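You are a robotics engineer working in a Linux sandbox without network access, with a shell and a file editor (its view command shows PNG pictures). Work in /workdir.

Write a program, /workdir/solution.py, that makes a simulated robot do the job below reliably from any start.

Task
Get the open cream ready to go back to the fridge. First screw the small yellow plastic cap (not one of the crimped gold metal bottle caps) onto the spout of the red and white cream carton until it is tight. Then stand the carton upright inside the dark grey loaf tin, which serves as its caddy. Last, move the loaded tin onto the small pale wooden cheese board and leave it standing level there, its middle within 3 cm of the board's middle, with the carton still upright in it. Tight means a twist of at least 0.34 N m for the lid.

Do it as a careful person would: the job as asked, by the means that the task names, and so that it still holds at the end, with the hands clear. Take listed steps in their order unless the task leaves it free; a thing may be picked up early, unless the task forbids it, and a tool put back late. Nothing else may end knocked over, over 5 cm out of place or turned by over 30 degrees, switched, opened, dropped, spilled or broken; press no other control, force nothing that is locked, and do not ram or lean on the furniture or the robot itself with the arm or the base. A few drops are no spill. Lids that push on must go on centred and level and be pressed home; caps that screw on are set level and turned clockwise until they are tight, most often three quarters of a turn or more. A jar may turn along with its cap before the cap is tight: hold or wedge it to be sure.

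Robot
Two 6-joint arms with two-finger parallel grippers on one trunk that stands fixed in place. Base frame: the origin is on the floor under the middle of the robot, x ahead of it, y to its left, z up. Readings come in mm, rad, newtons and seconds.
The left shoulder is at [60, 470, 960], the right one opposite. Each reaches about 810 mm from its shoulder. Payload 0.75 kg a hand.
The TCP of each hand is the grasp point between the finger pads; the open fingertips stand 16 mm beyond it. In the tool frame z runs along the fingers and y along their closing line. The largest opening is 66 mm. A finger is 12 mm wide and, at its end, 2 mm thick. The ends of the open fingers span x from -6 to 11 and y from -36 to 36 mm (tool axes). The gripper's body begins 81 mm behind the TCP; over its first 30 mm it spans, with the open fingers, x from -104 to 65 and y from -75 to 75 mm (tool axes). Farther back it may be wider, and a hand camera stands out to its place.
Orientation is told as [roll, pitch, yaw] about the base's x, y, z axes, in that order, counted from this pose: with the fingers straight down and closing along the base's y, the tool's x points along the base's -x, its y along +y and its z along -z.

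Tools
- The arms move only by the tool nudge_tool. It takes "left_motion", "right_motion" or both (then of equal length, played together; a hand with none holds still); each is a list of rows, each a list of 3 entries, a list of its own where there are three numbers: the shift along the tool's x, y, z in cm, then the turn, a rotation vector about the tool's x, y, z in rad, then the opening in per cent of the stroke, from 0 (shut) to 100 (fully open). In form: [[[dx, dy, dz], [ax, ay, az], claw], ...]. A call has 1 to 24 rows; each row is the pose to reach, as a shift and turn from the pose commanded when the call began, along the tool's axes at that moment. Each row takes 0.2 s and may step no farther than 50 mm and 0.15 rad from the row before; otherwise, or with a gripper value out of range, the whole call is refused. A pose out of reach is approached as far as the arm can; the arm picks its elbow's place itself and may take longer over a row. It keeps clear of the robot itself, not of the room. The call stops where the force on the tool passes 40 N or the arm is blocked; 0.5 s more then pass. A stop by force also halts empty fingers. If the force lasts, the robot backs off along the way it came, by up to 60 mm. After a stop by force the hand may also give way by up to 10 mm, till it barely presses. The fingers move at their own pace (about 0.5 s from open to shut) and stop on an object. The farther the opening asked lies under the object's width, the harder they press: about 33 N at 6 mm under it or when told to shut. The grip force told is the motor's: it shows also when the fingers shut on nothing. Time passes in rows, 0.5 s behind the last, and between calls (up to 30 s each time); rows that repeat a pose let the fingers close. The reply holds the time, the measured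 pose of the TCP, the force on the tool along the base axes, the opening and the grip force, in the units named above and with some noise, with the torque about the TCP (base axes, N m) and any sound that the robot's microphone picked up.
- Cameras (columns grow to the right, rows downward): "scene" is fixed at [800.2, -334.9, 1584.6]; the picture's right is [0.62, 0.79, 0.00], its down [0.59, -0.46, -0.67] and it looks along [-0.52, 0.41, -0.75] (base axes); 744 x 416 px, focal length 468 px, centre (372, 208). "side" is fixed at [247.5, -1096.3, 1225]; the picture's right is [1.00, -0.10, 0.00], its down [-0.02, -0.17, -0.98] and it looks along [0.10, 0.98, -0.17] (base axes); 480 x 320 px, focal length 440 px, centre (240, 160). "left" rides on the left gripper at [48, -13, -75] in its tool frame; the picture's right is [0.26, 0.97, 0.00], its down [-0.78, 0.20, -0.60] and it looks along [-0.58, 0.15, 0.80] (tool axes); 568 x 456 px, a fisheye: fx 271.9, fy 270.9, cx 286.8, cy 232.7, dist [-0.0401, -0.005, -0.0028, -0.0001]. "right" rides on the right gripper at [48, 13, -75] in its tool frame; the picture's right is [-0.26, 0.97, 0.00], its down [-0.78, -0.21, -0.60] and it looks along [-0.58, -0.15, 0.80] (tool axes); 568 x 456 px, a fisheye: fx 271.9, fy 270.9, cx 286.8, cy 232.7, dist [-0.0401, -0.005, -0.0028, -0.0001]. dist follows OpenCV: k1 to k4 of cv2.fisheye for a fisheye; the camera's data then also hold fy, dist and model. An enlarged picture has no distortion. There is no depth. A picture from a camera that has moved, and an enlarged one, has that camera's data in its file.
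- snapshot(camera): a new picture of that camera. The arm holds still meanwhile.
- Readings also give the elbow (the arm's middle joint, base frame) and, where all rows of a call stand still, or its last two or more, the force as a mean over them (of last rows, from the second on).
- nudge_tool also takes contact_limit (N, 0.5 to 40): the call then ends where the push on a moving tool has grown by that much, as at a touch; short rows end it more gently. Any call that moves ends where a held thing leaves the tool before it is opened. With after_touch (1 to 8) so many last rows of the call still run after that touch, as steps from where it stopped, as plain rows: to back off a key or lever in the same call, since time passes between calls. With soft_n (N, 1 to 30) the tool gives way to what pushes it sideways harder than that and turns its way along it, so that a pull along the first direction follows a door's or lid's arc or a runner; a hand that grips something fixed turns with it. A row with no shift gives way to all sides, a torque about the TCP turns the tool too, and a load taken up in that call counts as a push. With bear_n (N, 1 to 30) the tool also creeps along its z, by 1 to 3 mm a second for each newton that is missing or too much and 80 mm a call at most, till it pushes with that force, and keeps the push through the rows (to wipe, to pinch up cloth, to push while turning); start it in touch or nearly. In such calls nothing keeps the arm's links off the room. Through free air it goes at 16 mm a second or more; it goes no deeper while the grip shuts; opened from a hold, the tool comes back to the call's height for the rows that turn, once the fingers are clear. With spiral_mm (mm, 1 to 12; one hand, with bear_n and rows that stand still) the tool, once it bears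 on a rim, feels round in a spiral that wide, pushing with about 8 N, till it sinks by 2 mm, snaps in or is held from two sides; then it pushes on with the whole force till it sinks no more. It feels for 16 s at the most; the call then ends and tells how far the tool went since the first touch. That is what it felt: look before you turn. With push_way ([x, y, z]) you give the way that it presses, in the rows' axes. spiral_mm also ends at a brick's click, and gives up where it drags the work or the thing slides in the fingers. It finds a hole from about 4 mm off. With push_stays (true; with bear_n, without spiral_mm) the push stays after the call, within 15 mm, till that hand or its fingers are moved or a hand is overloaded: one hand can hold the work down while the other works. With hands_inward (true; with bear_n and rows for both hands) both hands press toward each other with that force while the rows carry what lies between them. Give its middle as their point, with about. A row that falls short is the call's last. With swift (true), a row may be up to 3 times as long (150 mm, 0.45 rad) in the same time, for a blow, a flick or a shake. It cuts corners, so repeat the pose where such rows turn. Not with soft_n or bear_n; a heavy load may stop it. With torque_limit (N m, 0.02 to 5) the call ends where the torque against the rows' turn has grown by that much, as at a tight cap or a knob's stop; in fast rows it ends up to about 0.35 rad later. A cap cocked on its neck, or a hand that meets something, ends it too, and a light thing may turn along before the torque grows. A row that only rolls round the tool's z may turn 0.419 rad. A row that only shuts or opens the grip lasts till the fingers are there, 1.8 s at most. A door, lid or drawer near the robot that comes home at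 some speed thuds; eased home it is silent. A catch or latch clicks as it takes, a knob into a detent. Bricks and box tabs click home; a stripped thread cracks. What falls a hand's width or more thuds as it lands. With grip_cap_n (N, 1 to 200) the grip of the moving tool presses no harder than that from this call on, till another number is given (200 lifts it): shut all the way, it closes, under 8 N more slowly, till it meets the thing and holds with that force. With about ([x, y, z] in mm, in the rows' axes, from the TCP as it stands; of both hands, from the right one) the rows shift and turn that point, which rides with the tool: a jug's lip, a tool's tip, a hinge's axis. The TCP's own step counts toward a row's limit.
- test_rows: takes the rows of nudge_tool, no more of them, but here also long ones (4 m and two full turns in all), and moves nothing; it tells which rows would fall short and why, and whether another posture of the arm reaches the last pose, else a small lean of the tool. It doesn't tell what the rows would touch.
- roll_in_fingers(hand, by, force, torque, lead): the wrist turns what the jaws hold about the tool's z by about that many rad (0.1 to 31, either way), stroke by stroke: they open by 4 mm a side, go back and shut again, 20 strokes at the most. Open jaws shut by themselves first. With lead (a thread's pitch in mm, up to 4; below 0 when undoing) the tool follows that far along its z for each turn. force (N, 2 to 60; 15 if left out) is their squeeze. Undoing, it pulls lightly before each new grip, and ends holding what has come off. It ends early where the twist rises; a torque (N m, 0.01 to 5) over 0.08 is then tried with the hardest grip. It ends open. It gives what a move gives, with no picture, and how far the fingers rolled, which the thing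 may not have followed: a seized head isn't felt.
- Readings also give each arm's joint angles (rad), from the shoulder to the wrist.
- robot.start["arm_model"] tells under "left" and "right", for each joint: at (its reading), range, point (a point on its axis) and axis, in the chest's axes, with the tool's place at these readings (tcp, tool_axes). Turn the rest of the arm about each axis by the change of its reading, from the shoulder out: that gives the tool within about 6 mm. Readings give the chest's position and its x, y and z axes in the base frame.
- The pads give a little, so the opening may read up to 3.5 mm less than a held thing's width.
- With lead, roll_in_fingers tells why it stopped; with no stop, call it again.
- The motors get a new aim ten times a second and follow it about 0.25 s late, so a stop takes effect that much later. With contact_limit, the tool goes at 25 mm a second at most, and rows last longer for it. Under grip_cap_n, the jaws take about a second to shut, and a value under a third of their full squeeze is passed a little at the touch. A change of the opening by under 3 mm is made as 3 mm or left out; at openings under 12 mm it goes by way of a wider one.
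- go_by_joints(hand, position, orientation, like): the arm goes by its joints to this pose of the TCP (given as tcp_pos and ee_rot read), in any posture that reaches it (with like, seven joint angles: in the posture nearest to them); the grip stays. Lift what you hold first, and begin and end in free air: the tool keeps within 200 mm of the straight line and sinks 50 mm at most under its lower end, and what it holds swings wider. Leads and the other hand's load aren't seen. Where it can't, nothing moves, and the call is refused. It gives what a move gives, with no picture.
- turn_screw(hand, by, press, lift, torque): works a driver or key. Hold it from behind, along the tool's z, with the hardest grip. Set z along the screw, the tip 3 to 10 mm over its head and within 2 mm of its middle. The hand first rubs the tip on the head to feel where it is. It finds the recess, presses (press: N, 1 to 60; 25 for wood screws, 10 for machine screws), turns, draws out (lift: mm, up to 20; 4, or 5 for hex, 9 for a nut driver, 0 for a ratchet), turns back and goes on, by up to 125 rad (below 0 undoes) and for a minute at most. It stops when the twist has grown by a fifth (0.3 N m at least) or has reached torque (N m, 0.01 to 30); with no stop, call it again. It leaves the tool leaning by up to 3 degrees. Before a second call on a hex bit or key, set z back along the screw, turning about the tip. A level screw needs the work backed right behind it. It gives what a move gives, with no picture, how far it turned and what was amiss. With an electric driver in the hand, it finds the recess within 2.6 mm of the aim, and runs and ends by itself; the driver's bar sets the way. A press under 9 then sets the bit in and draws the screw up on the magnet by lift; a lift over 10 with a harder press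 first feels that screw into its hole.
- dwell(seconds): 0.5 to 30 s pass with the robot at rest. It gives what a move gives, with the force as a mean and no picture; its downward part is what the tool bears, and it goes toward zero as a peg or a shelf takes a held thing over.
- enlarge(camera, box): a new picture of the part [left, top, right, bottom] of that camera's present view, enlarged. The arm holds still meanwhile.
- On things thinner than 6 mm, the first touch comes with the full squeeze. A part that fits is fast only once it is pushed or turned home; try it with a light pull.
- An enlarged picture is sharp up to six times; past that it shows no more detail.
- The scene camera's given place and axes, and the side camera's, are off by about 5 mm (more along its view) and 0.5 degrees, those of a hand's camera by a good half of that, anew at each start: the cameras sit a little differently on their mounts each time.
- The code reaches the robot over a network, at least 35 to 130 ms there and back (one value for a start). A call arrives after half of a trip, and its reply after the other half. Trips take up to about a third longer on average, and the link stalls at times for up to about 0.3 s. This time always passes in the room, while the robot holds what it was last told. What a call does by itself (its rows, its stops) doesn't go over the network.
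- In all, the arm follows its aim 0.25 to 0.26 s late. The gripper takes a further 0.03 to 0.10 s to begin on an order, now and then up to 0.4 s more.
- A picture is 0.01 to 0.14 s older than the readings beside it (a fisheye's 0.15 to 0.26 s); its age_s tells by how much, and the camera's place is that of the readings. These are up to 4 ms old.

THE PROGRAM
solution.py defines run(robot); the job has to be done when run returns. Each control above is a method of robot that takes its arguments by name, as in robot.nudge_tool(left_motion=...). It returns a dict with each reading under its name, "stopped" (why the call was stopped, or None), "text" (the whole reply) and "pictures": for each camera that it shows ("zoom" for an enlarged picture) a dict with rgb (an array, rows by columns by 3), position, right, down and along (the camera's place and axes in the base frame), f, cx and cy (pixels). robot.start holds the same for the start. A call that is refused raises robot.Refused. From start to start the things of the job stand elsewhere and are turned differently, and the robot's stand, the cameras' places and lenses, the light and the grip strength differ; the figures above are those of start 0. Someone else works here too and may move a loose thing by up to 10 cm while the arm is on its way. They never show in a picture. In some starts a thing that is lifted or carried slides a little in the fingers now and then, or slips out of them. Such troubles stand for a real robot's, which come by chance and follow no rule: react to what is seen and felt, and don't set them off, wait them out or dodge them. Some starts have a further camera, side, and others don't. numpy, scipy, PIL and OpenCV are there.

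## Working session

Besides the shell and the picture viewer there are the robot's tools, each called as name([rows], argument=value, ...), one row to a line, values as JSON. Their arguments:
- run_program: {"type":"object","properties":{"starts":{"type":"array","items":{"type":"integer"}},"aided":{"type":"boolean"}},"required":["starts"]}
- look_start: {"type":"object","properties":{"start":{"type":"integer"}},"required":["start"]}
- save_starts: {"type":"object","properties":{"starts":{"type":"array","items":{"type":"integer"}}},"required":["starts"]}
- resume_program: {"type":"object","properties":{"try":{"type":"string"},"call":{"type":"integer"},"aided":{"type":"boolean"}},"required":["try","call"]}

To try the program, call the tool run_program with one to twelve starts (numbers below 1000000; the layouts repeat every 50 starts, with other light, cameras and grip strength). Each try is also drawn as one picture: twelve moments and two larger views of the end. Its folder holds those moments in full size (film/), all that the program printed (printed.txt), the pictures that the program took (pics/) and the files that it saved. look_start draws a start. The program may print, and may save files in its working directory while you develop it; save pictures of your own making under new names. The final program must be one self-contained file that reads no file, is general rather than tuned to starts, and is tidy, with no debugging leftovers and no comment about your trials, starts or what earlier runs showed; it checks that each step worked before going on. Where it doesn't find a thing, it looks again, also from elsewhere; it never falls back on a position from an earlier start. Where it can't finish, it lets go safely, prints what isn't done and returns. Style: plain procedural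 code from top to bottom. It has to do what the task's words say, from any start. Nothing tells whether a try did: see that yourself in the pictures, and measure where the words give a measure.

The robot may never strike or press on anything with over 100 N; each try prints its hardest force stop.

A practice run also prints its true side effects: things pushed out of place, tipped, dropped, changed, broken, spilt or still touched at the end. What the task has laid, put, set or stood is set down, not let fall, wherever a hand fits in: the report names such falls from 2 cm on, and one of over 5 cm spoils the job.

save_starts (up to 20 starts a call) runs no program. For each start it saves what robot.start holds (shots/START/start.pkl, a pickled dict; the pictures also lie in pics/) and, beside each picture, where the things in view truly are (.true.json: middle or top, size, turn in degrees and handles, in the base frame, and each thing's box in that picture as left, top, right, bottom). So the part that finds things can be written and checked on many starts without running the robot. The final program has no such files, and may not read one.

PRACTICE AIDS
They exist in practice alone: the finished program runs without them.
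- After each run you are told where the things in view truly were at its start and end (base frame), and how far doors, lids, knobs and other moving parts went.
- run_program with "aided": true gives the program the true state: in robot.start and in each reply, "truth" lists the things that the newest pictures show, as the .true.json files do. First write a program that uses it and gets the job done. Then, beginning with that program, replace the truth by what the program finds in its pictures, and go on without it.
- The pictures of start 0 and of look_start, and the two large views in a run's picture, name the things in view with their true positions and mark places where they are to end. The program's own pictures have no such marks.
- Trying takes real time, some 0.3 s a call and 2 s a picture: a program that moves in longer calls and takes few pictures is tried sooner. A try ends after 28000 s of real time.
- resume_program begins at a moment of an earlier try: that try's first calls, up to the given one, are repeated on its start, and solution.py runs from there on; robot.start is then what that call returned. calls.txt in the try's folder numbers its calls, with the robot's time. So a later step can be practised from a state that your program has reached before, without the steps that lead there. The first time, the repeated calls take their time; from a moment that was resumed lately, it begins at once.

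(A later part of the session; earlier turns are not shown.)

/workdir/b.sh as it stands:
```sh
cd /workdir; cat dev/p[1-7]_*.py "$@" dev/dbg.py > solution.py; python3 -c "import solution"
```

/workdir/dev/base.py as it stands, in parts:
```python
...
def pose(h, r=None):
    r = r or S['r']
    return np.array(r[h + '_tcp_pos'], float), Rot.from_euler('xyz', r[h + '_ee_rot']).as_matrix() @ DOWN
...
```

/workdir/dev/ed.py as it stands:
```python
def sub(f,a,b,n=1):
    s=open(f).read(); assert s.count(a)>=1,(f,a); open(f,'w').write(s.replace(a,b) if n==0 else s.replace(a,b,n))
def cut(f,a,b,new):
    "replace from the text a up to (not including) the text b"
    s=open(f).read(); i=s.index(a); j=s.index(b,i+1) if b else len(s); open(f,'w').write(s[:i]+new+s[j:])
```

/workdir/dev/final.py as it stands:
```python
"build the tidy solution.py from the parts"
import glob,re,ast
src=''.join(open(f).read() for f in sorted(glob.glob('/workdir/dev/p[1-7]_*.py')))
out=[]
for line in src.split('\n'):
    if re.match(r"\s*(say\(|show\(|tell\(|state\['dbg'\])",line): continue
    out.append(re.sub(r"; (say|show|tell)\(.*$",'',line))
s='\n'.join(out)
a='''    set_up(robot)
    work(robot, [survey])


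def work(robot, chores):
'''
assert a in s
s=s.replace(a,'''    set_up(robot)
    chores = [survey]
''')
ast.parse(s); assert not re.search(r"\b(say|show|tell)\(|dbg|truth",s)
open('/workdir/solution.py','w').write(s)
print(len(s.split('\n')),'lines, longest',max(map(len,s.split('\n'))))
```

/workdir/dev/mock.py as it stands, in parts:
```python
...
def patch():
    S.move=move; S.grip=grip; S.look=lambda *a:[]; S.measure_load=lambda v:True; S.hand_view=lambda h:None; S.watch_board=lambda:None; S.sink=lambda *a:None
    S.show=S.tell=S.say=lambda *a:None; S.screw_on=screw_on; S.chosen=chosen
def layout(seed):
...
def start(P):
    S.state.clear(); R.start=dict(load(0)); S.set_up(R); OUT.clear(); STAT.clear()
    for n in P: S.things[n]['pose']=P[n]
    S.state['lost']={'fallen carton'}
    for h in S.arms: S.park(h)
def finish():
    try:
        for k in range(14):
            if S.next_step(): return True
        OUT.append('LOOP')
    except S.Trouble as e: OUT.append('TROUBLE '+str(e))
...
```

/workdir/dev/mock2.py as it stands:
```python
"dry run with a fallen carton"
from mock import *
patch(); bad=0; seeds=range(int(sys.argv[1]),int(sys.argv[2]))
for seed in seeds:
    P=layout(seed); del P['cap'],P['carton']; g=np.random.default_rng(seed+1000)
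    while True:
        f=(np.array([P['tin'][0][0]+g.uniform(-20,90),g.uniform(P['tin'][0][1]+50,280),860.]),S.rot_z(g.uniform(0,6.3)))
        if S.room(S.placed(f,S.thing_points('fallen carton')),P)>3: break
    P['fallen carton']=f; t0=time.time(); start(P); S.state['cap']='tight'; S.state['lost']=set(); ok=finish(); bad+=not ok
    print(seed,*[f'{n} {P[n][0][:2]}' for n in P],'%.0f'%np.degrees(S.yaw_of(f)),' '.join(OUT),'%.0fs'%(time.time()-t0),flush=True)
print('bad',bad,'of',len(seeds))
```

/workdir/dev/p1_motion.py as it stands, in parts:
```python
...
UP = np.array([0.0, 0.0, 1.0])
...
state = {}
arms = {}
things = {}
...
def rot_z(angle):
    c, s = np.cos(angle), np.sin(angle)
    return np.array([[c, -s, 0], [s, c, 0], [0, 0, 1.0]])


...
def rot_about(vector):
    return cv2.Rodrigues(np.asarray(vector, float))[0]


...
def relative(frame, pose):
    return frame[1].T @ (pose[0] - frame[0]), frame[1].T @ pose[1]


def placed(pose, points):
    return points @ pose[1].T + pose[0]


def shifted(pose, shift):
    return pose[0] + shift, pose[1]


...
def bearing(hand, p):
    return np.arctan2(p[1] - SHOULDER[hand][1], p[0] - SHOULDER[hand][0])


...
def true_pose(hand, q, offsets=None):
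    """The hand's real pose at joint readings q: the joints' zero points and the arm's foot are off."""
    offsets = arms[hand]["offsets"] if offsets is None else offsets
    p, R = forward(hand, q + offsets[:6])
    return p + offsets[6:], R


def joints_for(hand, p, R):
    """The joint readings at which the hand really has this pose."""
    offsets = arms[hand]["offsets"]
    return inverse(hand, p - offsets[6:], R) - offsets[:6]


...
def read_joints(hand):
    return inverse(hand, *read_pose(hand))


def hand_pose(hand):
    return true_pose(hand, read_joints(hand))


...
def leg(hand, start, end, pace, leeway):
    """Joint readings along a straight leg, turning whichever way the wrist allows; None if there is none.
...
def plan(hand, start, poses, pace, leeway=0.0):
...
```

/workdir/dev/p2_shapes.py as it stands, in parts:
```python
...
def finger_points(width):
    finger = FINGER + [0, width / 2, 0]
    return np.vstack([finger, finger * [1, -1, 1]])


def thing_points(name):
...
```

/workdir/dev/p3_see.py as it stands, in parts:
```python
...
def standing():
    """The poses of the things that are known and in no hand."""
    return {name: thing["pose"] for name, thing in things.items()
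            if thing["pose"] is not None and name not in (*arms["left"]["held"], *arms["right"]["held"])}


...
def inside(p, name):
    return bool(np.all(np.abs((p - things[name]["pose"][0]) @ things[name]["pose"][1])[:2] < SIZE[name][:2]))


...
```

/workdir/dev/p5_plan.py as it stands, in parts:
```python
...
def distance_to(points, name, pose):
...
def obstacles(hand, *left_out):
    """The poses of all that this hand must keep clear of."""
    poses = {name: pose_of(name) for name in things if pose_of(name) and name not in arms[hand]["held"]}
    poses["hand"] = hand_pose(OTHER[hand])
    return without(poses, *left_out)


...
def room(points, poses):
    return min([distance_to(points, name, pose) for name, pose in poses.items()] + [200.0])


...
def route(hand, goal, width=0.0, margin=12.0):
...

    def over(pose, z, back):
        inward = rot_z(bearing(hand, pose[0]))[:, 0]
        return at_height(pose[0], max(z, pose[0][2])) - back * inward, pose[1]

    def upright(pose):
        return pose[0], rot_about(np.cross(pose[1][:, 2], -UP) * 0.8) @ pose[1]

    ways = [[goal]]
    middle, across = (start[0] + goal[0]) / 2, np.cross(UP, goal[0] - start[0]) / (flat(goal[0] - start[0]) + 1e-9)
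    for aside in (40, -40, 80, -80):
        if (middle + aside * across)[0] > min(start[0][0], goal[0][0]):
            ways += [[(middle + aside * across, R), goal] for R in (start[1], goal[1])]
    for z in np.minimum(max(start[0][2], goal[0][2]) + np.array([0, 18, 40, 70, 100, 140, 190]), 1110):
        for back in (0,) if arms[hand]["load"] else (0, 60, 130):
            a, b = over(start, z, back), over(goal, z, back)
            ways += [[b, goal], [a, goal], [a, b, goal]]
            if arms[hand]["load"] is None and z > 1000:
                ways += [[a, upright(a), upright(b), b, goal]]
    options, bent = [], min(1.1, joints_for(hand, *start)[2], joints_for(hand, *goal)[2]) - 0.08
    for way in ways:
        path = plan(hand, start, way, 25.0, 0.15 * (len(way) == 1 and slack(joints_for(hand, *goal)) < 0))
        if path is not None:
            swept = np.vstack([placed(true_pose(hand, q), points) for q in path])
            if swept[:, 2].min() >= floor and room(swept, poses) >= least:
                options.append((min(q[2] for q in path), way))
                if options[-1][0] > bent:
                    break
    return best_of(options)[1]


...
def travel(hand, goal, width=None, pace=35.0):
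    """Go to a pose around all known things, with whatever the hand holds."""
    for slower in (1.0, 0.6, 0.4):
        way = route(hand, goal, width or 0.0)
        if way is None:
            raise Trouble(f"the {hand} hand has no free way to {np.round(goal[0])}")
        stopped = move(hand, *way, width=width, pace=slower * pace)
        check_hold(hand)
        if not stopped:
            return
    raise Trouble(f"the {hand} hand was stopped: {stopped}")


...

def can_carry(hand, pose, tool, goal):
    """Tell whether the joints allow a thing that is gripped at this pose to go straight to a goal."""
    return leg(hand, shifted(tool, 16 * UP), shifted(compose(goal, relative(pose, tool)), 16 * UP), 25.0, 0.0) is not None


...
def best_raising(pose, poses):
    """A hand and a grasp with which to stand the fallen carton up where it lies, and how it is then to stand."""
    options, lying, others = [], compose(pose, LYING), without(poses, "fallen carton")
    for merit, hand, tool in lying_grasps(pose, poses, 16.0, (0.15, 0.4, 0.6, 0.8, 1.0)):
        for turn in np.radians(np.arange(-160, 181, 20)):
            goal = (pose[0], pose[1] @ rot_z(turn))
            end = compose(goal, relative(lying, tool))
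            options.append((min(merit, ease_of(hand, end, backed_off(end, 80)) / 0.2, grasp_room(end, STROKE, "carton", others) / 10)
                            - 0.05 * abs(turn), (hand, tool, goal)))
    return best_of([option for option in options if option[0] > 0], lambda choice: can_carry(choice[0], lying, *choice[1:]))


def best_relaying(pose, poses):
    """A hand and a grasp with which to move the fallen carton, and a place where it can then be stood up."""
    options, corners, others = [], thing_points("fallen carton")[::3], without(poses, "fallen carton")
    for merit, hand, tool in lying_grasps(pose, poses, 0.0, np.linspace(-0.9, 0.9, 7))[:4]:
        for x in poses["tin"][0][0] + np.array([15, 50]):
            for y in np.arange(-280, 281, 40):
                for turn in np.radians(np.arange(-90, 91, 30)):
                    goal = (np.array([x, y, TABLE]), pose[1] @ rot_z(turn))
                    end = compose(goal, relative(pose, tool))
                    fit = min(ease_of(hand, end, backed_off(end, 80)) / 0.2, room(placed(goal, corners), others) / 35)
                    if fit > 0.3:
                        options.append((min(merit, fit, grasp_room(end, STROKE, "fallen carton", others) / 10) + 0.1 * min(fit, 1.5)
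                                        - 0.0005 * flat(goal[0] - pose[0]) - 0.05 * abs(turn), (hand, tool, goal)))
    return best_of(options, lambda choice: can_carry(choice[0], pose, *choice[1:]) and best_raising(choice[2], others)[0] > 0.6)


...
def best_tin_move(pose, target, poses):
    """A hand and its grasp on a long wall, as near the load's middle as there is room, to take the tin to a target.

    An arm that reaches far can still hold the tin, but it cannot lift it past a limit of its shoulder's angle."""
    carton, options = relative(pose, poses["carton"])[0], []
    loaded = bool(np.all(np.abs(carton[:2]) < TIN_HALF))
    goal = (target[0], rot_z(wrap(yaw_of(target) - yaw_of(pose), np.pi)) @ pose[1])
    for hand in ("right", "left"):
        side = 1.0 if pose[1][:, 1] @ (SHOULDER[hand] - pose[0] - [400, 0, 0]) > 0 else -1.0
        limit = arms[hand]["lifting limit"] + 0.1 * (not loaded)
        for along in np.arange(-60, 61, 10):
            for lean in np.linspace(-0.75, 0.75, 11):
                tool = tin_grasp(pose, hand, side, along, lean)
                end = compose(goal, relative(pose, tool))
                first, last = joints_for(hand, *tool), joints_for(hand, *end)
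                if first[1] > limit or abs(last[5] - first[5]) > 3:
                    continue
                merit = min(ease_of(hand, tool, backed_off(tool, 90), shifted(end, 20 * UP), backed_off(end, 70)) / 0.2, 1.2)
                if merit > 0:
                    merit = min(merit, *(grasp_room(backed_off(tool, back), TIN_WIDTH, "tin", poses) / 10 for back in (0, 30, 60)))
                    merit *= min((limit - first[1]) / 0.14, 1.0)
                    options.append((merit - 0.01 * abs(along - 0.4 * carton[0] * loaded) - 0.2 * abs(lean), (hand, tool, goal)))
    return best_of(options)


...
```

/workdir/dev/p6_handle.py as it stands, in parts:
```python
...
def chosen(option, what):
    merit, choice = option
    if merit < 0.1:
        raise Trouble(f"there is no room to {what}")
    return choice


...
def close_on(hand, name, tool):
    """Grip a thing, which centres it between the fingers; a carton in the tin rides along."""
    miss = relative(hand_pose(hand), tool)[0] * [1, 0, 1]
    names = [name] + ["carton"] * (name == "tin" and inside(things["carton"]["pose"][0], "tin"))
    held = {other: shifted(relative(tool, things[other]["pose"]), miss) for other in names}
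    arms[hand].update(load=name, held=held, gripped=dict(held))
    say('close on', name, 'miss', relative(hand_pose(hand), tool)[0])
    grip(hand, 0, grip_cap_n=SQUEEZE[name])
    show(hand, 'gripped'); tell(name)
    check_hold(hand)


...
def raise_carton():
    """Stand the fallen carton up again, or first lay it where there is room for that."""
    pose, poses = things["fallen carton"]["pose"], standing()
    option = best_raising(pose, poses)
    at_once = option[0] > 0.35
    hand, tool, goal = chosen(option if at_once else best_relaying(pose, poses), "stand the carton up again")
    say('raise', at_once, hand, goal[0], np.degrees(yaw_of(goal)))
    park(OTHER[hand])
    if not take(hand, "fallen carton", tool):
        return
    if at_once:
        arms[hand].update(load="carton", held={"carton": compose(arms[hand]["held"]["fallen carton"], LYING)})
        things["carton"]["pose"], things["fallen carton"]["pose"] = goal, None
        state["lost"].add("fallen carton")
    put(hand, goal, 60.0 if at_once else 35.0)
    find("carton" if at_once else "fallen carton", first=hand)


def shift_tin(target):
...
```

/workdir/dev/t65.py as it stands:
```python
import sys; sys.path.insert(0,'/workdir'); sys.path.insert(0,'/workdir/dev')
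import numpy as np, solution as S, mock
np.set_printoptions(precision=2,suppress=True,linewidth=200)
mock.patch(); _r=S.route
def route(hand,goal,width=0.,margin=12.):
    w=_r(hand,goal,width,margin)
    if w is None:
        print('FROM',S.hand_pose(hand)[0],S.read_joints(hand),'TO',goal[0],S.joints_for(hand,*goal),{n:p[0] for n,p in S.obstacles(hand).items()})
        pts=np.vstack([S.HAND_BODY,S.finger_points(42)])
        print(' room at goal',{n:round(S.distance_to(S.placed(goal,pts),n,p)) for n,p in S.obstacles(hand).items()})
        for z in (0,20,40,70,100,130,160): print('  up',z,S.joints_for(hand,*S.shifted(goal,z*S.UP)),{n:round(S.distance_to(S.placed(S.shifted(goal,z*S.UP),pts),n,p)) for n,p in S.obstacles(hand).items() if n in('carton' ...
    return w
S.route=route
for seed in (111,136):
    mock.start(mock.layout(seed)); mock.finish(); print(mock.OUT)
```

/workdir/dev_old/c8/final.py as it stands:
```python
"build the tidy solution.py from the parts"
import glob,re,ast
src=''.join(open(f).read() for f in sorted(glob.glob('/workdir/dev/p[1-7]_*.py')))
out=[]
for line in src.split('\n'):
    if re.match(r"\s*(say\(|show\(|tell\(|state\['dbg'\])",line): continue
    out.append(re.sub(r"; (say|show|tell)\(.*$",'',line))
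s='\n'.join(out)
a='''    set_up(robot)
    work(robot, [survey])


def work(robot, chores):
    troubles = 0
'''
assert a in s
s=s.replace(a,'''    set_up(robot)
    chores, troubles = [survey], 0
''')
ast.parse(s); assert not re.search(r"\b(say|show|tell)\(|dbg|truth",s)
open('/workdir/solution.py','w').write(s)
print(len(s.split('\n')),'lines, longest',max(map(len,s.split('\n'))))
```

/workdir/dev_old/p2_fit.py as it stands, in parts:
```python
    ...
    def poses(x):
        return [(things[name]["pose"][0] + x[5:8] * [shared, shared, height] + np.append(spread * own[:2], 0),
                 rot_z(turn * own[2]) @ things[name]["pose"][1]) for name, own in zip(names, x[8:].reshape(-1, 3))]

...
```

```bash
cd /workdir/dev && grep -n "def raise_carton" -A18 p6_handle.py | cut -c1-170 && python3 - <<'E'
from ed import *
sub('p5_plan.py','''    ways = [[goal]]
''','''    def reaching(pose):
        return pose[0], rot_about(-0.4 * rot_z(bearing(hand, pose[0]))[:, 1]) @ pose[1]

    ways = [[goal]]
''')
sub('p5_plan.py','''                ways += [[a, upright(a), upright(b), b, goal]]
''','''                ways += [[a, upright(a), upright(b), b, goal]]
    if arms[hand]["load"] in (None, "cap"):
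        for z in (1020, 1050):
            a, b = reaching(over(start, z, 0)), reaching(over(goal, z, 0))
            ways += [[b, goal], [a, goal], [a, b, goal]]
''')
sub('p5_plan.py','''    carton, options = relative(pose, poses["carton"])[0], []
''','''    carton, options = relative(pose, poses.get("carton") or poses["fallen carton"])[0], []
''')
sub('p6_handle.py','''    names = [name] + ["carton"] * (name == "tin" and inside(things["carton"]["pose"][0], "tin"))
''','''    names = [name] + ["carton"] * (name == "tin" and "carton" in standing() and inside(things["carton"]["pose"][0], "tin"))
''')
s=open('p6_handle.py').read()
a='''    hand, tool, goal = chosen(option if at_once else best_relaying(pose, poses), "stand the carton up again")
'''
assert a in s
sub('p6_handle.py',a,'''    option = option if at_once else best_relaying(pose, poses)
    if option[0] < 0.1 and -5 < distance_to(placed(pose, thing_points("fallen carton")), "tin", poses["tin"]) < 45:
        return shift_tin(shifted(poses["tin"], [0, 50 * np.sign(poses["tin"][0][1] - pose[0][1]), 0]))
    hand, tool, goal = chosen(option, "stand the carton up again")
''')
sub('p6_handle.py','''"""Stand the fallen carton up again, or first lay it where there is room for that."""''','''"""Stand the fallen carton up again; if there is no room for that, first lay it elsewhere or move the tin aside."""''')
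E
cd .. && sh b.sh && python3 dev/t65.py | cut -c1-200 | tail -5; for a in "2 4" "18 19"; do python3 dev/mock2.py $a | cut -c1-220; done; cat > dev/t66.py <<'E'
import sys; sys.path.insert(0,'/workdir'); sys.path.insert(0,'/workdir/dev')
import numpy as np, solution as S
_r=S.route
def route(hand,goal,width=0.,margin=12.):
    w=_r(hand,goal,width,margin)
    if w is None and S.arms[hand]['load']=='carton' and 'carton' in S.things and S.state.get('dump',1):
        np.set_printoptions(precision=2); st=S.hand_pose(hand)
        pts=np.vstack([S.HAND_BODY,S.finger_points(54),S.placed(S.arms[hand]['held']['carton'],S.thing_points('carton'))])
        print('FROM',st[0],S.read_joints(hand),'TO',goal[0],S.joints_for(hand,*goal),'room',S.room(S.placed(st,pts),S.obstacles(hand)),S.room(S.placed(goal,pts),S.obstacles(hand)))
        for z in (0,30,60,100):
            p=S.plan(hand,st,[S.shifted(st,z*S.UP),S.shifted(goal,z*S.UP),goal],25.)
            print(z,p and (S.room(np.vstack([S.placed(S.true_pose(hand,q),pts) for q in p]),S.obstacles(hand)),np.vstack([S.placed(S.true_pose(hand,q),pts) for q in p])[:,2].min()))
    return w
S.route=route
sys.argv[1:]=['2','3']; exec(open('/workdir/dev/mock2.py').read())
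E
python3 dev/t66.py | cut -c1-220
```

```text
220:def raise_carton():
221-    """Stand the fallen carton up again, or first lay it where there is room for that."""
222-    pose, poses = things["fallen carton"]["pose"], standing()
223-    option = best_raising(pose, poses)
224-    at_once = option[0] > 0.35
225-    hand, tool, goal = chosen(option if at_once else best_relaying(pose, poses), "stand the carton up again")
226-    say('raise', at_once, hand, goal[0], np.degrees(yaw_of(goal)))
227-    park(OTHER[hand])
228-    if not take(hand, "fallen carton", tool):
229-        return
230-    if at_once:
231-        arms[hand].update(load="carton", held={"carton": compose(arms[hand]["held"]["fallen carton"], LYING)})
232-        things["carton"]["pose"], things["fallen carton"]["pose"] = goal, None
233-        state["lost"].add("fallen carton")
234-    put(hand, goal, 60.0 if at_once else 35.0)
235-    find("carton" if at_once else "fallen carton", first=hand)
236-
237-
238-def shift_tin(target):
['l:carton', 'r:carton', 'l:cap', 'r:tin']
['r:tin', 'l:cap', 'l:carton', 'r:carton', 'l:cap', 'r:tin']
2 board [520. -48.] tin [ 351. -217.] fallen carton [373.  -7.] -90 r:fallen carton TROUBLE the right hand has no free way to [367.  -6. 952.] 0s
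3 board [525.  16.] tin [ 360. -222.] fallen carton [361. -56.] 179 r:tin r:fallen carton r:carton r:tin 2s
bad 1 of 2
18 board [575.  -4.] tin [412.  24.] fallen carton [424. 197.] 175 l:tin l:fallen carton l:carton r:carton r:tin 2s
bad 0 of 1
FROM [372.95 -23.34 953.  ] [0.87 0.47 1.31 0.29 1.07 2.34] TO [367.08  -6.29 952.15] [ 1.32  0.69  1.3  -1.23  1.35  1.94] room 10.042549105805351 38.460456360390026
0 None
30 None
60 None
100 None
2 board [519.77 -48.17] tin [ 351.1  -217.01] fallen carton [372.99  -7.34] -90 r:fallen carton TROUBLE the right hand has no free way to [367.  -6. 952.] 0s
bad 1 of 1
```

```bash
cd /workdir/dev && python3 - <<'E'
from ed import *
sub('p5_plan.py','''def can_carry(hand, pose, tool, goal):
    """Tell whether the joints allow a thing that is gripped at this pose to go straight to a goal."""
    return leg(hand, shifted(tool, 16 * UP),''','''def can_carry(hand, pose, tool, goal, height=16.0):
    """Tell whether the joints allow a thing that is gripped at this pose, and lifted so high, to go straight to a goal."""
    return leg(hand, shifted(tool, height * UP),''')
sub('p5_plan.py','can_carry(choice[0], lying, *choice[1:]))','can_carry(choice[0], lying, *choice[1:], 60.0))')
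sub('p5_plan.py','can_carry(choice[0], pose, *choice[1:]) and','can_carry(choice[0], pose, *choice[1:], 35.0) and')
E
cd .. && sh b.sh && (timeout 570 python3 dev/mock2.py 0 110 > /tmp/m1.txt 2>&1 & timeout 570 python3 dev/mock.py 100 250 > /tmp/m2.txt 2>&1; wait; grep -h "TROUBLE\|LOOP\|^bad\|Error" /tmp/m1.txt | cut -c1-230; wc -l /tmp/m1.txt; echo; grep -h "TROUBLE\|LOOP\|^bad\|Error" /tmp/m2.txt | cut -c1-230; tail -1 /tmp/m2.txt | cut -c1-100)
```

```text
19 board [670. -74.] tin [ 430. -141.] fallen carton [434.  56.] 169 l:fallen carton l:carton r:carton [stand the carton in the tin 0.13] [take the tin -0.19] TROUBLE there is no room to take the tin 6s
bad 1 of 110
111 /tmp/m1.txt

178 board [ 525. -139.] cap [420. 121.] tin [342. -70.] carton [459. 253.] 86 l:carton r:carton l:cap TROUBLE the left hand has no free way to [ 322.  221. 1037.] {} 2s
bad 1 of 150
bad 1 of 150
```

```bash
cd /workdir && sed -i 's/for seed in (111,136)/for seed in (178,)/' dev/t65.py && python3 dev/t65.py | cut -c1-330 | head -6
```

```text
FROM [420.36 120.29 877.  ] [-0.77  0.6   1.3  -0.    1.24 -0.  ] TO [ 321.73  221.29 1037.2 ] [-0.76  0.01  1.64  0.    1.5  -2.83] {'carton': array([332.31, 202.  , 860.  ]), 'tin': array([342.31, -69.58, 860.  ]), 'board': array([ 525.  , -139.36,  860.  ]), 'hand': array([320.26, 188.62, 950.  ])}
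 room at goal {'carton': 27, 'tin': 174, 'board': 317, 'hand': 34}
  up 0 [-0.76  0.01  1.64  0.    1.5  -2.83] {'carton': 27, 'hand': 34}
  up 20 [-0.76  0.    1.58  0.    1.56 -2.83] {'carton': 46, 'hand': 42}
  up 40 [-0.76  0.01  1.51  0.    1.63 -2.83] {'carton': 66, 'hand': 51}
  up 70 [-0.76  0.02  1.39  0.    1.73 -2.83] {'carton': 96, 'hand': 72}
```

```bash
cd /workdir/dev && python3 - <<'E'
from ed import *
sub('p5_plan.py','''reaching(over(goal, z, 0))
            ways += [[b, goal], [a, goal], [a, b, goal]]
''','''reaching(over(goal, z, 0))
            ways += [[b, goal], [a, goal], [a, b, goal], [over(start, 960, 0), a, goal], [b, over(goal, 960, 0), goal]]
''')
E
cd .. && sh b.sh && python3 dev/t65.py | cut -c1-200 | tail -1; (timeout 560 python3 dev/mock.py 250 400 > /tmp/m1.txt 2>&1 & timeout 560 python3 dev/mock.py 400 550 > /tmp/m2.txt 2>&1; wait; grep -h "TROUBLE\|LOOP\|^bad\|Error" /tmp/m1.txt /tmp/m2.txt | cut -c1-260; tail -qn1 /tmp/m1.txt /tmp/m2.txt | cut -c1-60)
```

```text
['l:carton', 'r:carton', 'l:cap', 'TROUBLE the left hand has no free way to [ 322.  221. 1037.]']
bad 0 of 150
439 board [632.  14.] cap [470. 232.] tin [ 414. -116.] carton [516.  48.] 7 l:carton r:carton l:cap [stand the carton in the tin 0.21] [take the tin -0.11] TROUBLE there is no room to take the tin {} 6s
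bad 1 of 150
bad 0 of 150
bad 1 of 150
```

```bash
cd /workdir && cat > dev/t67.py <<'E'
import sys; sys.path.insert(0,'/workdir'); sys.path.insert(0,'/workdir/dev')
import numpy as np, solution as S, mock
np.set_printoptions(precision=2,suppress=True,linewidth=200)
mock.patch(); _r=S.route
def route(hand,goal,width=0.,margin=12.):
    w=_r(hand,goal,width,margin)
    if w is None:
        st=S.hand_pose(hand); pts=np.vstack([S.HAND_BODY,S.finger_points(25),S.placed(S.arms[hand]['held']['cap'],S.thing_points('cap'))]); O=S.obstacles(hand)
        print('start room',{n:round(S.distance_to(S.placed(st,pts),n,p)) for n,p in O.items()})
        for way in ([S.shifted(st,80*S.UP)],[S.shifted(st,160*S.UP)],[S.shifted(st,160*S.UP),goal],[S.shifted(st,100*S.UP),goal],[S.shifted(st,160*S.UP),(goal[0],st[1]),goal]):
            p=S.plan(hand,st,way,25.)
            print([w[0] for w in way],p and {n:round(min(S.distance_to(S.placed(S.true_pose(hand,q),pts),n,P) for q in p)) for n,P in O.items()},p and min(q[2] for q in p))
    return w
S.route=route
mock.start(mock.layout(178)); mock.finish()
E
python3 dev/t67.py | cut -c1-220
```

```text
start room {'carton': 29, 'tin': 17, 'board': 114, 'hand': 11}
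[array([420.36, 120.29, 957.  ])] {'carton': 29, 'tin': 27, 'board': 122, 'hand': 7} 1.1434496472983593
[array([ 420.36,  120.29, 1037.  ])] {'carton': 29, 'tin': 28, 'board': 123, 'hand': 8} 0.8549915578138052
[array([ 420.36,  120.29, 1037.  ]), array([ 321.73,  221.29, 1037.2 ])] {'carton': 25, 'tin': 28, 'board': 123, 'hand': 8} 0.8549915578138052
[array([420.36, 120.29, 977.  ]), array([ 321.73,  221.29, 1037.2 ])] {'carton': 4, 'tin': 30, 'board': 124, 'hand': 7} 1.0866452033003056
[array([ 420.36,  120.29, 1037.  ]), array([ 321.73,  221.29, 1037.2 ]), array([ 321.73,  221.29, 1037.2 ])] {'carton': 25, 'tin': 28, 'board': 123, 'hand': 8} 0.8549915578138052
```

```bash
cd /workdir/dev && python3 - <<'E'
from ed import *
sub('p5_plan.py',', [over(start, 960, 0), a, goal], [b, over(goal, 960, 0), goal]]',']')
sub('p5_plan.py','way = route(hand, goal, width or 0.0)\n','way = route(hand, goal, width or 0.0) or route(hand, goal, width or 0.0, margin=5.0)\n')
E
cd .. && sh b.sh && python3 dev/mock.py 178,111,136,9 | cut -c1-200; mkdir -p dev_old/c11 && cp dev/p[1-7]_*.py dev_old/c11/
```

```text
9 board [594. -20.] cap [420. 312.] tin [ 353. -139.] carton [484. 107.] 87 l:carton r:carton l:cap [take the tin 0.13] r:tin r lift -1 q1 49 q2 47 7s
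bad 0 of 4
```

run_program(starts=[500,501,502,505,506,508,509,510,511,519,537,539])

```text
start 500: the program ran to its end; ended at 227 s after 134 calls; force stops 0; side effects: none; picture: runs/055_start500/film.png
truly, at the start (base frame, mm): light cream carton middle [491.0, 131.0, 926.0], turned 67.0 degrees; loaf tin top [359.0, -64.0, 864.0], turned 90.0 degrees; loaf tin middle [359.0, -64.0, 895.0], turned 90.0 degrees; cheese board middle [525.0, -41.0, 872.0], turned 90.0 degrees; lid middle [420.0, 219.0, 865.0], turned 90.0 degrees; butter dish middle [650.0, 79.0, 872.0], turned 90.0 degrees
truly, at the end (base frame, mm): light cream carton middle [536.0, 16.0, 955.0], turned 18.0 degrees; loaf tin top [526.0, -38.0, 889.0], turned 92.0 degrees; loaf tin middle [526.0, -38.0, 920.0], turned 92.0 degrees; cheese board middle [525.0, -41.0, 872.0], turned 90.0 degrees
the cap bears a twist of 0.47 N m
trouble: the tin is not in the right hand
done

start 501: the program ran to its end; ended at 223 s after 133 calls; force stops 0; side effects: none; picture: runs/055_start501/film.png
truly, at the start (base frame, mm): light cream carton middle [492.0, 52.0, 926.0], turned -22.0 degrees; loaf tin top [350.0, -200.0, 864.0], turned 90.0 degrees; loaf tin middle [350.0, -200.0, 895.0], turned 90.0 degrees; cheese board middle [494.0, -140.0, 872.0], turned 90.0 degrees; kitchen scale tare button middle [615.0, 706.0, 879.0], slid to -0.0 (shut 0.0, open 2.0); kitchen scale middle [670.0, 620.0, 869.0], turned 180.0 degrees; lid middle [389.0, 120.0, 865.0], turned 90.0 degrees; endive leaf middle [639.0, -158.0, 865.0], turned 148.0 degrees; endive leaf middle [634.0, -280.0, 865.0], turned -166.0 degrees
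truly, at the end (base frame, mm): light cream carton middle [485.0, -83.0, 955.0], turned 2.0 degrees; loaf tin top [497.0, -142.0, 889.0], turned 91.0 degrees; loaf tin middle [497.0, -142.0, 920.0], turned 91.0 degrees; cheese board middle [494.0, -140.0, 872.0], turned 90.0 degrees; lid middle [485.0, -83.0, 1020.0], turned -48.0 degrees
truly, parts that move: kitchen scale tare button slides from 0 (shut) to 2 (open) mm: -0 at the start, -0 to -0 on the way, -0 at the end
the cap bears a twist of 0.45 N m
done

start 502: the program ran to its end; ended at 206 s after 124 calls; force stops 0; side effects: none; picture: runs/055_start502/film.png
truly, at the start (base frame, mm): light cream carton middle [411.0, 125.0, 926.0], turned 130.0 degrees; loaf tin top [373.0, -174.0, 864.0], turned 90.0 degrees; loaf tin middle [373.0, -174.0, 895.0], turned 90.0 degrees; cheese board middle [525.0, -53.0, 872.0], turned 90.0 degrees; kitchen scale tare button middle [615.0, 756.0, 879.0], slid to -0.0 (shut 0.0, open 2.0); kitchen scale middle [670.0, 670.0, 869.0], turned 180.0 degrees; lid middle [420.0, 207.0, 865.0], turned 90.0 degrees
truly, at the end (base frame, mm): light cream carton middle [516.0, 1.0, 955.0], turned 91.0 degrees; loaf tin top [525.0, -54.0, 889.0], turned 91.0 degrees; loaf tin middle [525.0, -54.0, 920.0], turned 91.0 degrees; cheese board middle [525.0, -53.0, 872.0], turned 90.0 degrees; lid middle [516.0, 1.0, 1020.0], turned -88.0 degrees
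truly, parts that move: kitchen scale tare button slides from 0 (shut) to 2 (open) mm: -0 at the start, -0 to -0 on the way, -0 at the end
the cap bears a twist of 0.43 N m
done

start 505: the program ran to its end; ended at 207 s after 127 calls; force stops 0; side effects: none; picture: runs/055_start505/film.png
truly, at the start (base frame, mm): light cream carton middle [354.0, 127.0, 926.0], turned 84.0 degrees; loaf tin top [403.0, -257.0, 864.0], turned 90.0 degrees; loaf tin middle [403.0, -257.0, 895.0], turned 90.0 degrees; cheese board middle [554.0, -90.0, 872.0], turned 90.0 degrees; lid middle [449.0, 170.0, 865.0], turned 90.0 degrees
truly, at the end (base frame, mm): light cream carton middle [547.0, -39.0, 955.0], turned 91.0 degrees; loaf tin top [558.0, -93.0, 889.0], turned 90.0 degrees; loaf tin middle [558.0, -93.0, 920.0], turned 90.0 degrees; cheese board middle [554.0, -90.0, 872.0], turned 90.0 degrees
the cap bears a twist of 0.46 N m
done

start 506: the program ran to its end; ended at 221 s after 126 calls; force stops 0; side effects: none; picture: runs/055_start506/film.png
truly, at the start (base frame, mm): light cream carton middle [421.0, 172.0, 926.0], turned 167.0 degrees; loaf tin top [432.0, -30.0, 864.0], turned 90.0 degrees; loaf tin middle [432.0, -30.0, 895.0], turned 90.0 degrees; cheese board middle [575.0, -26.0, 872.0], turned 90.0 degrees; lid middle [470.0, 234.0, 865.0], turned 90.0 degrees
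truly, at the end (base frame, mm): light cream carton middle [566.0, 31.0, 955.0], turned 91.0 degrees; loaf tin top [579.0, -26.0, 889.0], turned 91.0 degrees; loaf tin middle [579.0, -26.0, 920.0], turned 91.0 degrees; cheese board middle [575.0, -26.0, 872.0], turned 90.0 degrees
the cap bears a twist of 0.44 N m
done

start 508: the program ran to its end; ended at 224 s after 137 calls; force stops 0; side effects: none; picture: runs/055_start508/film.png
truly, at the start (base frame, mm): light cream carton middle [520.0, 33.0, 926.0], turned 177.0 degrees; loaf tin top [398.0, -92.0, 864.0], turned 90.0 degrees; loaf tin middle [398.0, -92.0, 895.0], turned 90.0 degrees; cheese board middle [552.0, -140.0, 872.0], turned 90.0 degrees; lid middle [447.0, 120.0, 865.0], turned 90.0 degrees
truly, at the end (base frame, mm): light cream carton middle [541.0, -80.0, 955.0], turned -180.0 degrees; loaf tin top [551.0, -140.0, 889.0], turned 90.0 degrees; loaf tin middle [551.0, -140.0, 920.0], turned 90.0 degrees; cheese board middle [552.0, -140.0, 872.0], turned 90.0 degrees; lid middle [541.0, -80.0, 1020.0], turned -52.0 degrees
the cap bears a twist of 0.45 N m
done

start 509: the program ran to its end; ended at 266 s after 147 calls; force stops 0; side effects: none; picture: runs/055_start509/film.png
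truly, at the start (base frame, mm): light cream carton middle [532.0, 307.0, 926.0], turned 124.0 degrees; loaf tin top [376.0, 116.0, 864.0], turned 90.0 degrees; loaf tin middle [376.0, 116.0, 895.0], turned 90.0 degrees; cheese board middle [525.0, 38.0, 872.0], turned 90.0 degrees; lid middle [420.0, 298.0, 865.0], turned 90.0 degrees; crown cap middle [615.0, -564.0, 863.0], turned 90.0 degrees; walnut middle [635.0, -395.0, 875.0], turned 90.0 degrees
truly, at the end (base frame, mm): light cream carton middle [514.0, 94.0, 955.0], turned 86.0 degrees; loaf tin top [524.0, 39.0, 889.0], turned 93.0 degrees; loaf tin middle [524.0, 39.0, 920.0], turned 93.0 degrees; cheese board middle [525.0, 38.0, 872.0], turned 90.0 degrees; lid middle [514.0, 94.0, 1020.0], turned -71.0 degrees
the cap bears a twist of 0.43 N m
done

start 510: the program ran to its end; ended at 238 s after 142 calls; force stops 0; side effects: none; picture: runs/055_start510/film.png
truly, at the start (base frame, mm): light cream carton middle [362.0, 175.0, 926.0], turned -85.0 degrees; loaf tin top [369.0, 3.0, 864.0], turned 90.0 degrees; loaf tin middle [369.0, 3.0, 895.0], turned 90.0 degrees; cheese board middle [525.0, -70.0, 872.0], turned 90.0 degrees; butter dish middle [650.0, 50.0, 872.0], turned 90.0 degrees
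truly, at the end (base frame, mm): light cream carton middle [510.0, -13.0, 955.0], turned -88.0 degrees; loaf tin top [525.0, -67.0, 889.0], turned 92.0 degrees; loaf tin middle [525.0, -67.0, 920.0], turned 92.0 degrees; cheese board middle [525.0, -70.0, 872.0], turned 90.0 degrees; lid middle [510.0, -13.0, 1020.0], turned -76.0 degrees
the cap bears a twist of 0.53 N m
done

start 511: the program ran to its end; ended at 182 s after 106 calls; force stops 0; side effects: none; picture: runs/055_start511/film.png
truly, at the start (base frame, mm): light cream carton middle [336.0, 63.0, 926.0], turned 123.0 degrees; loaf tin top [356.0, -189.0, 864.0], turned 90.0 degrees; loaf tin middle [356.0, -189.0, 895.0], turned 90.0 degrees; cheese board middle [525.0, -78.0, 872.0], turned 90.0 degrees; lid middle [420.0, 182.0, 865.0], turned 90.0 degrees; butter dish middle [650.0, 42.0, 872.0], turned 90.0 degrees
truly, at the end (base frame, mm): light cream carton middle [518.0, -21.0, 955.0], turned 90.0 degrees; loaf tin top [527.0, -78.0, 889.0], turned 90.0 degrees; loaf tin middle [527.0, -78.0, 920.0], turned 90.0 degrees; cheese board middle [525.0, -78.0, 872.0], turned 90.0 degrees; lid middle [518.0, -21.0, 1020.0], turned -55.0 degrees
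the cap bears a twist of 0.42 N m
done

start 519: the program ran to its end; ended at 229 s after 139 calls; force stops 0; side effects: none; picture: runs/055_start519/film.png
truly, at the start (base frame, mm): light cream carton middle [544.0, 23.0, 926.0], turned -161.0 degrees; loaf tin top [396.0, -180.0, 864.0], turned 90.0 degrees; loaf tin middle [396.0, -180.0, 895.0], turned 90.0 degrees; cheese board middle [541.0, -140.0, 872.0], turned 90.0 degrees; lid middle [436.0, 120.0, 865.0], turned 90.0 degrees; endive leaf middle [681.0, -280.0, 865.0], turned -166.0 degrees; endive leaf middle [686.0, -158.0, 865.0], turned 148.0 degrees; endive leaf middle [716.0, -225.0, 865.0], turned 170.0 degrees
truly, at the end (base frame, mm): light cream carton middle [535.0, -82.0, 955.0], turned 91.0 degrees; loaf tin top [542.0, -135.0, 889.0], turned 92.0 degrees; loaf tin middle [542.0, -135.0, 920.0], turned 92.0 degrees; cheese board middle [541.0, -140.0, 872.0], turned 90.0 degrees; lid middle [535.0, -82.0, 1020.0], turned -99.0 degrees
the cap bears a twist of 0.44 N m
done

start 537: the program ran to its end; ended at 205 s after 123 calls; force stops 0; side effects: none; picture: runs/055_start537/film.png
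truly, at the start (base frame, mm): light cream carton middle [326.0, 168.0, 926.0], turned -10.0 degrees; loaf tin top [380.0, -113.0, 864.0], turned 90.0 degrees; loaf tin middle [380.0, -113.0, 895.0], turned 90.0 degrees; cheese board middle [525.0, -50.0, 872.0], turned 90.0 degrees; lid middle [420.0, 210.0, 865.0], turned 90.0 degrees; butter dish middle [650.0, 70.0, 872.0], turned 90.0 degrees
truly, at the end (base frame, mm): light cream carton middle [510.0, 8.0, 955.0], turned -88.0 degrees; loaf tin top [524.0, -47.0, 889.0], turned 91.0 degrees; loaf tin middle [524.0, -47.0, 920.0], turned 91.0 degrees; cheese board middle [525.0, -50.0, 872.0], turned 90.0 degrees; lid middle [510.0, 8.0, 1020.0], turned -81.0 degrees
the cap bears a twist of 0.42 N m
done

start 539: the program ran to its end; ended at 221 s after 134 calls; force stops 0; side effects: none; picture: runs/055_start539/film.png
truly, at the start (base frame, mm): light cream carton middle [466.0, 99.0, 926.0], turned 93.0 degrees; loaf tin top [374.0, -127.0, 864.0], turned 90.0 degrees; loaf tin middle [374.0, -127.0, 895.0], turned 90.0 degrees; cheese board middle [525.0, -101.0, 872.0], turned 90.0 degrees; kitchen scale tare button middle [615.0, 706.0, 879.0], slid to -0.0 (shut 0.0, open 2.0); lid middle [420.0, 159.0, 865.0], turned 90.0 degrees; kitchen scale middle [670.0, 620.0, 869.0], turned 180.0 degrees
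truly, at the end (base frame, mm): light cream carton middle [518.0, -44.0, 955.0], turned 0.0 degrees; loaf tin top [528.0, -99.0, 889.0], turned 91.0 degrees; loaf tin middle [528.0, -99.0, 920.0], turned 91.0 degrees; cheese board middle [525.0, -101.0, 872.0], turned 90.0 degrees; lid middle [518.0, -44.0, 1020.0], turned -55.0 degrees
truly, parts that move: kitchen scale tare button slides from 0 (shut) to 2 (open) mm: -0 at the start, -0 to -0 on the way, -0 at the end
the cap bears a twist of 0.45 N m
done
```

```bash
cd /workdir && python3 dev/final.py && python3 -c "import solution" && cp solution.py dev_old/final_2.py && md5sum solution.py && diff dev_old/final_1.py solution.py | grep '^>' | cut -c1-150 | head -90; python3 - <<'E'
import ast,random,re
src=open('/workdir/solution.py').read(); t=ast.parse(src)
names=[n.name for n in t.body if isinstance(n,(ast.FunctionDef,ast.ClassDef))]+[x.id for n in t.body if isinstance(n,ast.Assign) for tg in n.targets for x in ast.walk(tg) if isinstance(x,ast.Name)]
print('unused:',[n for n in set(names) if len(re.findall(r'\b'+n+r'\b',src))<2 and n!='run'])
print('random starts:',random.sample(range(1000,1000000),6))
E
```

```text
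1981 lines, longest 139
0376a3037a5412ba92a389a67f7ffd7b  solution.py
>         arms[hand]["lifting limit"] -= 0.012 * (arms[hand]["load"] == "tin")
>                       "mount": relative(read_pose(hand), make_view(picture)["pose"]), "mount_score": 0.5, "lifting limit": 0.56}
>     def reaching(pose):
>         return pose[0], rot_about(-0.4 * rot_z(bearing(hand, pose[0]))[:, 1]) @ pose[1]
> 
>     if arms[hand]["load"] in (None, "cap"):
>         for z in (1020, 1050):
>             a, b = reaching(over(start, z, 0)), reaching(over(goal, z, 0))
>             ways += [[b, goal], [a, goal], [a, b, goal]]
>         way = route(hand, goal, width or 0.0) or route(hand, goal, width or 0.0, margin=5.0)
> def can_carry(hand, pose, tool, goal, height=16.0):
>     """Tell whether the joints allow a thing that is gripped at this pose, and lifted so high, to go straight to a goal."""
>     return leg(hand, shifted(tool, height * UP), shifted(compose(goal, relative(pose, tool)), 16 * UP), 25.0, 0.0) is not None
>     return best_of([option for option in options if option[0] > 0], lambda choice: can_carry(choice[0], lying, *choice[1:], 60.0))
>     return best_of(options, lambda choice: can_carry(choice[0], pose, *choice[1:], 35.0) and best_raising(choice[2], others)[0] > 0.6)
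>     An arm that reaches far can still hold the tin, but it cannot lift it past a limit of its shoulder's angle."""
>     carton, options = relative(pose, poses.get("carton") or poses["fallen carton"])[0], []
>     loaded = bool(np.all(np.abs(carton[:2]) < TIN_HALF))
>         limit = arms[hand]["lifting limit"] + 0.1 * (not loaded)
>                 if first[1] > limit or abs(last[5] - first[5]) > 3:
>                     continue
>                 if merit > 0:
>                     merit *= min((limit - first[1]) / 0.14, 1.0)
>                     options.append((merit - 0.01 * abs(along - 0.4 * carton[0] * loaded) - 0.2 * abs(lean), (hand, tool, goal)))
> def best_tin_relay(poses):
>     """A move of the loaded tin along the table's edge, to a place from which a hand can lift it onto the board."""
>     options, tin = [], poses["tin"]
>     for y in range(-70, 71, 20):
>         stop = (np.array([tin[0][0], y, TABLE]), rot_z(wrap(np.pi / 2 - yaw_of(tin), np.pi)) @ tin[1])
>         if abs(y - tin[0][1]) > 25 and distance_to(placed(stop, thing_points("tin")), "board", poses["board"]) > 6:
>             merit, move = best_tin_move(tin, stop, poses)
>             there = {**poses, "tin": stop, "carton": compose(stop, relative(tin, poses["carton"]))}
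>             if merit > 0.2:
>                 options.append((min(merit, best_tin_move(stop, on_board(), there)[0]) - 0.1, move))
>     return best_of(options)
> 
> 
> def best_tin_ways(*layouts):
>     """For each layout the next move of the loaded tin: onto the board, or by a relay if that is hard in all of them."""
>     ways = [best_tin_move(poses["tin"], on_board(), poses) for poses in layouts]
>     if best_of(ways)[0] < 0.5:
>         ways = [best_of([way, best_tin_relay(poses)]) for way, poses in zip(ways, layouts)]
>     return ways
> 
> 
>     options, ends = [], placed(tin, np.array([[55, 0, TIN_FLOOR], [-55, 0, TIN_FLOOR]]))
>     for p, (onward, _) in zip(ends, best_tin_ways(*({**standing(), "carton": (p, tin[1])} for p in ends))):
>     names = [name] + ["carton"] * (name == "tin" and "carton" in standing() and inside(things["carton"]["pose"][0], "tin"))
>     """Stand the fallen carton up again; if there is no room for that, first lay it elsewhere or move the tin aside."""
>     option = option if at_once else best_relaying(pose, poses)
>     if option[0] < 0.1 and -5 < distance_to(placed(pose, thing_points("fallen carton")), "tin", poses["tin"]) < 45:
>         return shift_tin(shifted(poses["tin"], [0, 50 * np.sign(poses["tin"][0][1] - pose[0][1]), 0]))
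>     hand, tool, goal = chosen(option, "stand the carton up again")
> def turn_cap():
>     """Turn the cap clockwise in ever smaller steps; tell whether it got tight before the wrist's end.
> 
>     What is felt while the cap still runs freely is mostly the wrist's own friction, and does not count."""
>     idle = [0.08]
>     while (felt := twist_felt() - np.median(idle)) < TIGHTENING:
>         if twist("left", float(np.clip((TIGHTENING + 0.05 - felt) / 1.5, 0.05, 0.28))):
>         idle.append(min(twist_felt(), 0.12))
>     print(f"the cap bears a twist of {felt:.2f} N m")
>             tight = turn_cap()
>     tight = turn_cap() and cap_height() < HOME
>     """Take the loaded tin by its wall and carry it onto the board, or toward it, in short steps, watching the board and the hold.
>     hand, tool, goal = chosen(best_tin_ways(standing())[0], "take the tin")
>     gripped, hanging, relay = arms[hand]["gripped"], False, goal[0][2] < TABLE + 1
>         goal, below = goal if relay else on_board(), on_table_below("tin")
>         rest, turn = goal[0] - below[0], wrap(yaw_of(goal) - yaw_of(below), np.pi)
>         if hanging and distance_to(placed(below, thing_points("tin")), "board", things["board"]["pose"]) > 3:
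>             set_down(hand, (goal[0], rot_z(turn) @ below[1]))
>             return find("tin", "carton", first=hand) if relay else None
>         clear = pose_of("tin")[0][2] > goal[0][2] + (22 if hanging else 8)
>         carry(hand, (at_height(below[0] + share * rest, goal[0][2]), rot_z(share * turn) @ below[1]), 42.0 if hanging else 22.0)
unused: []
random starts: [656503, 891658, 260052, 485885, 389632, 534647]
```

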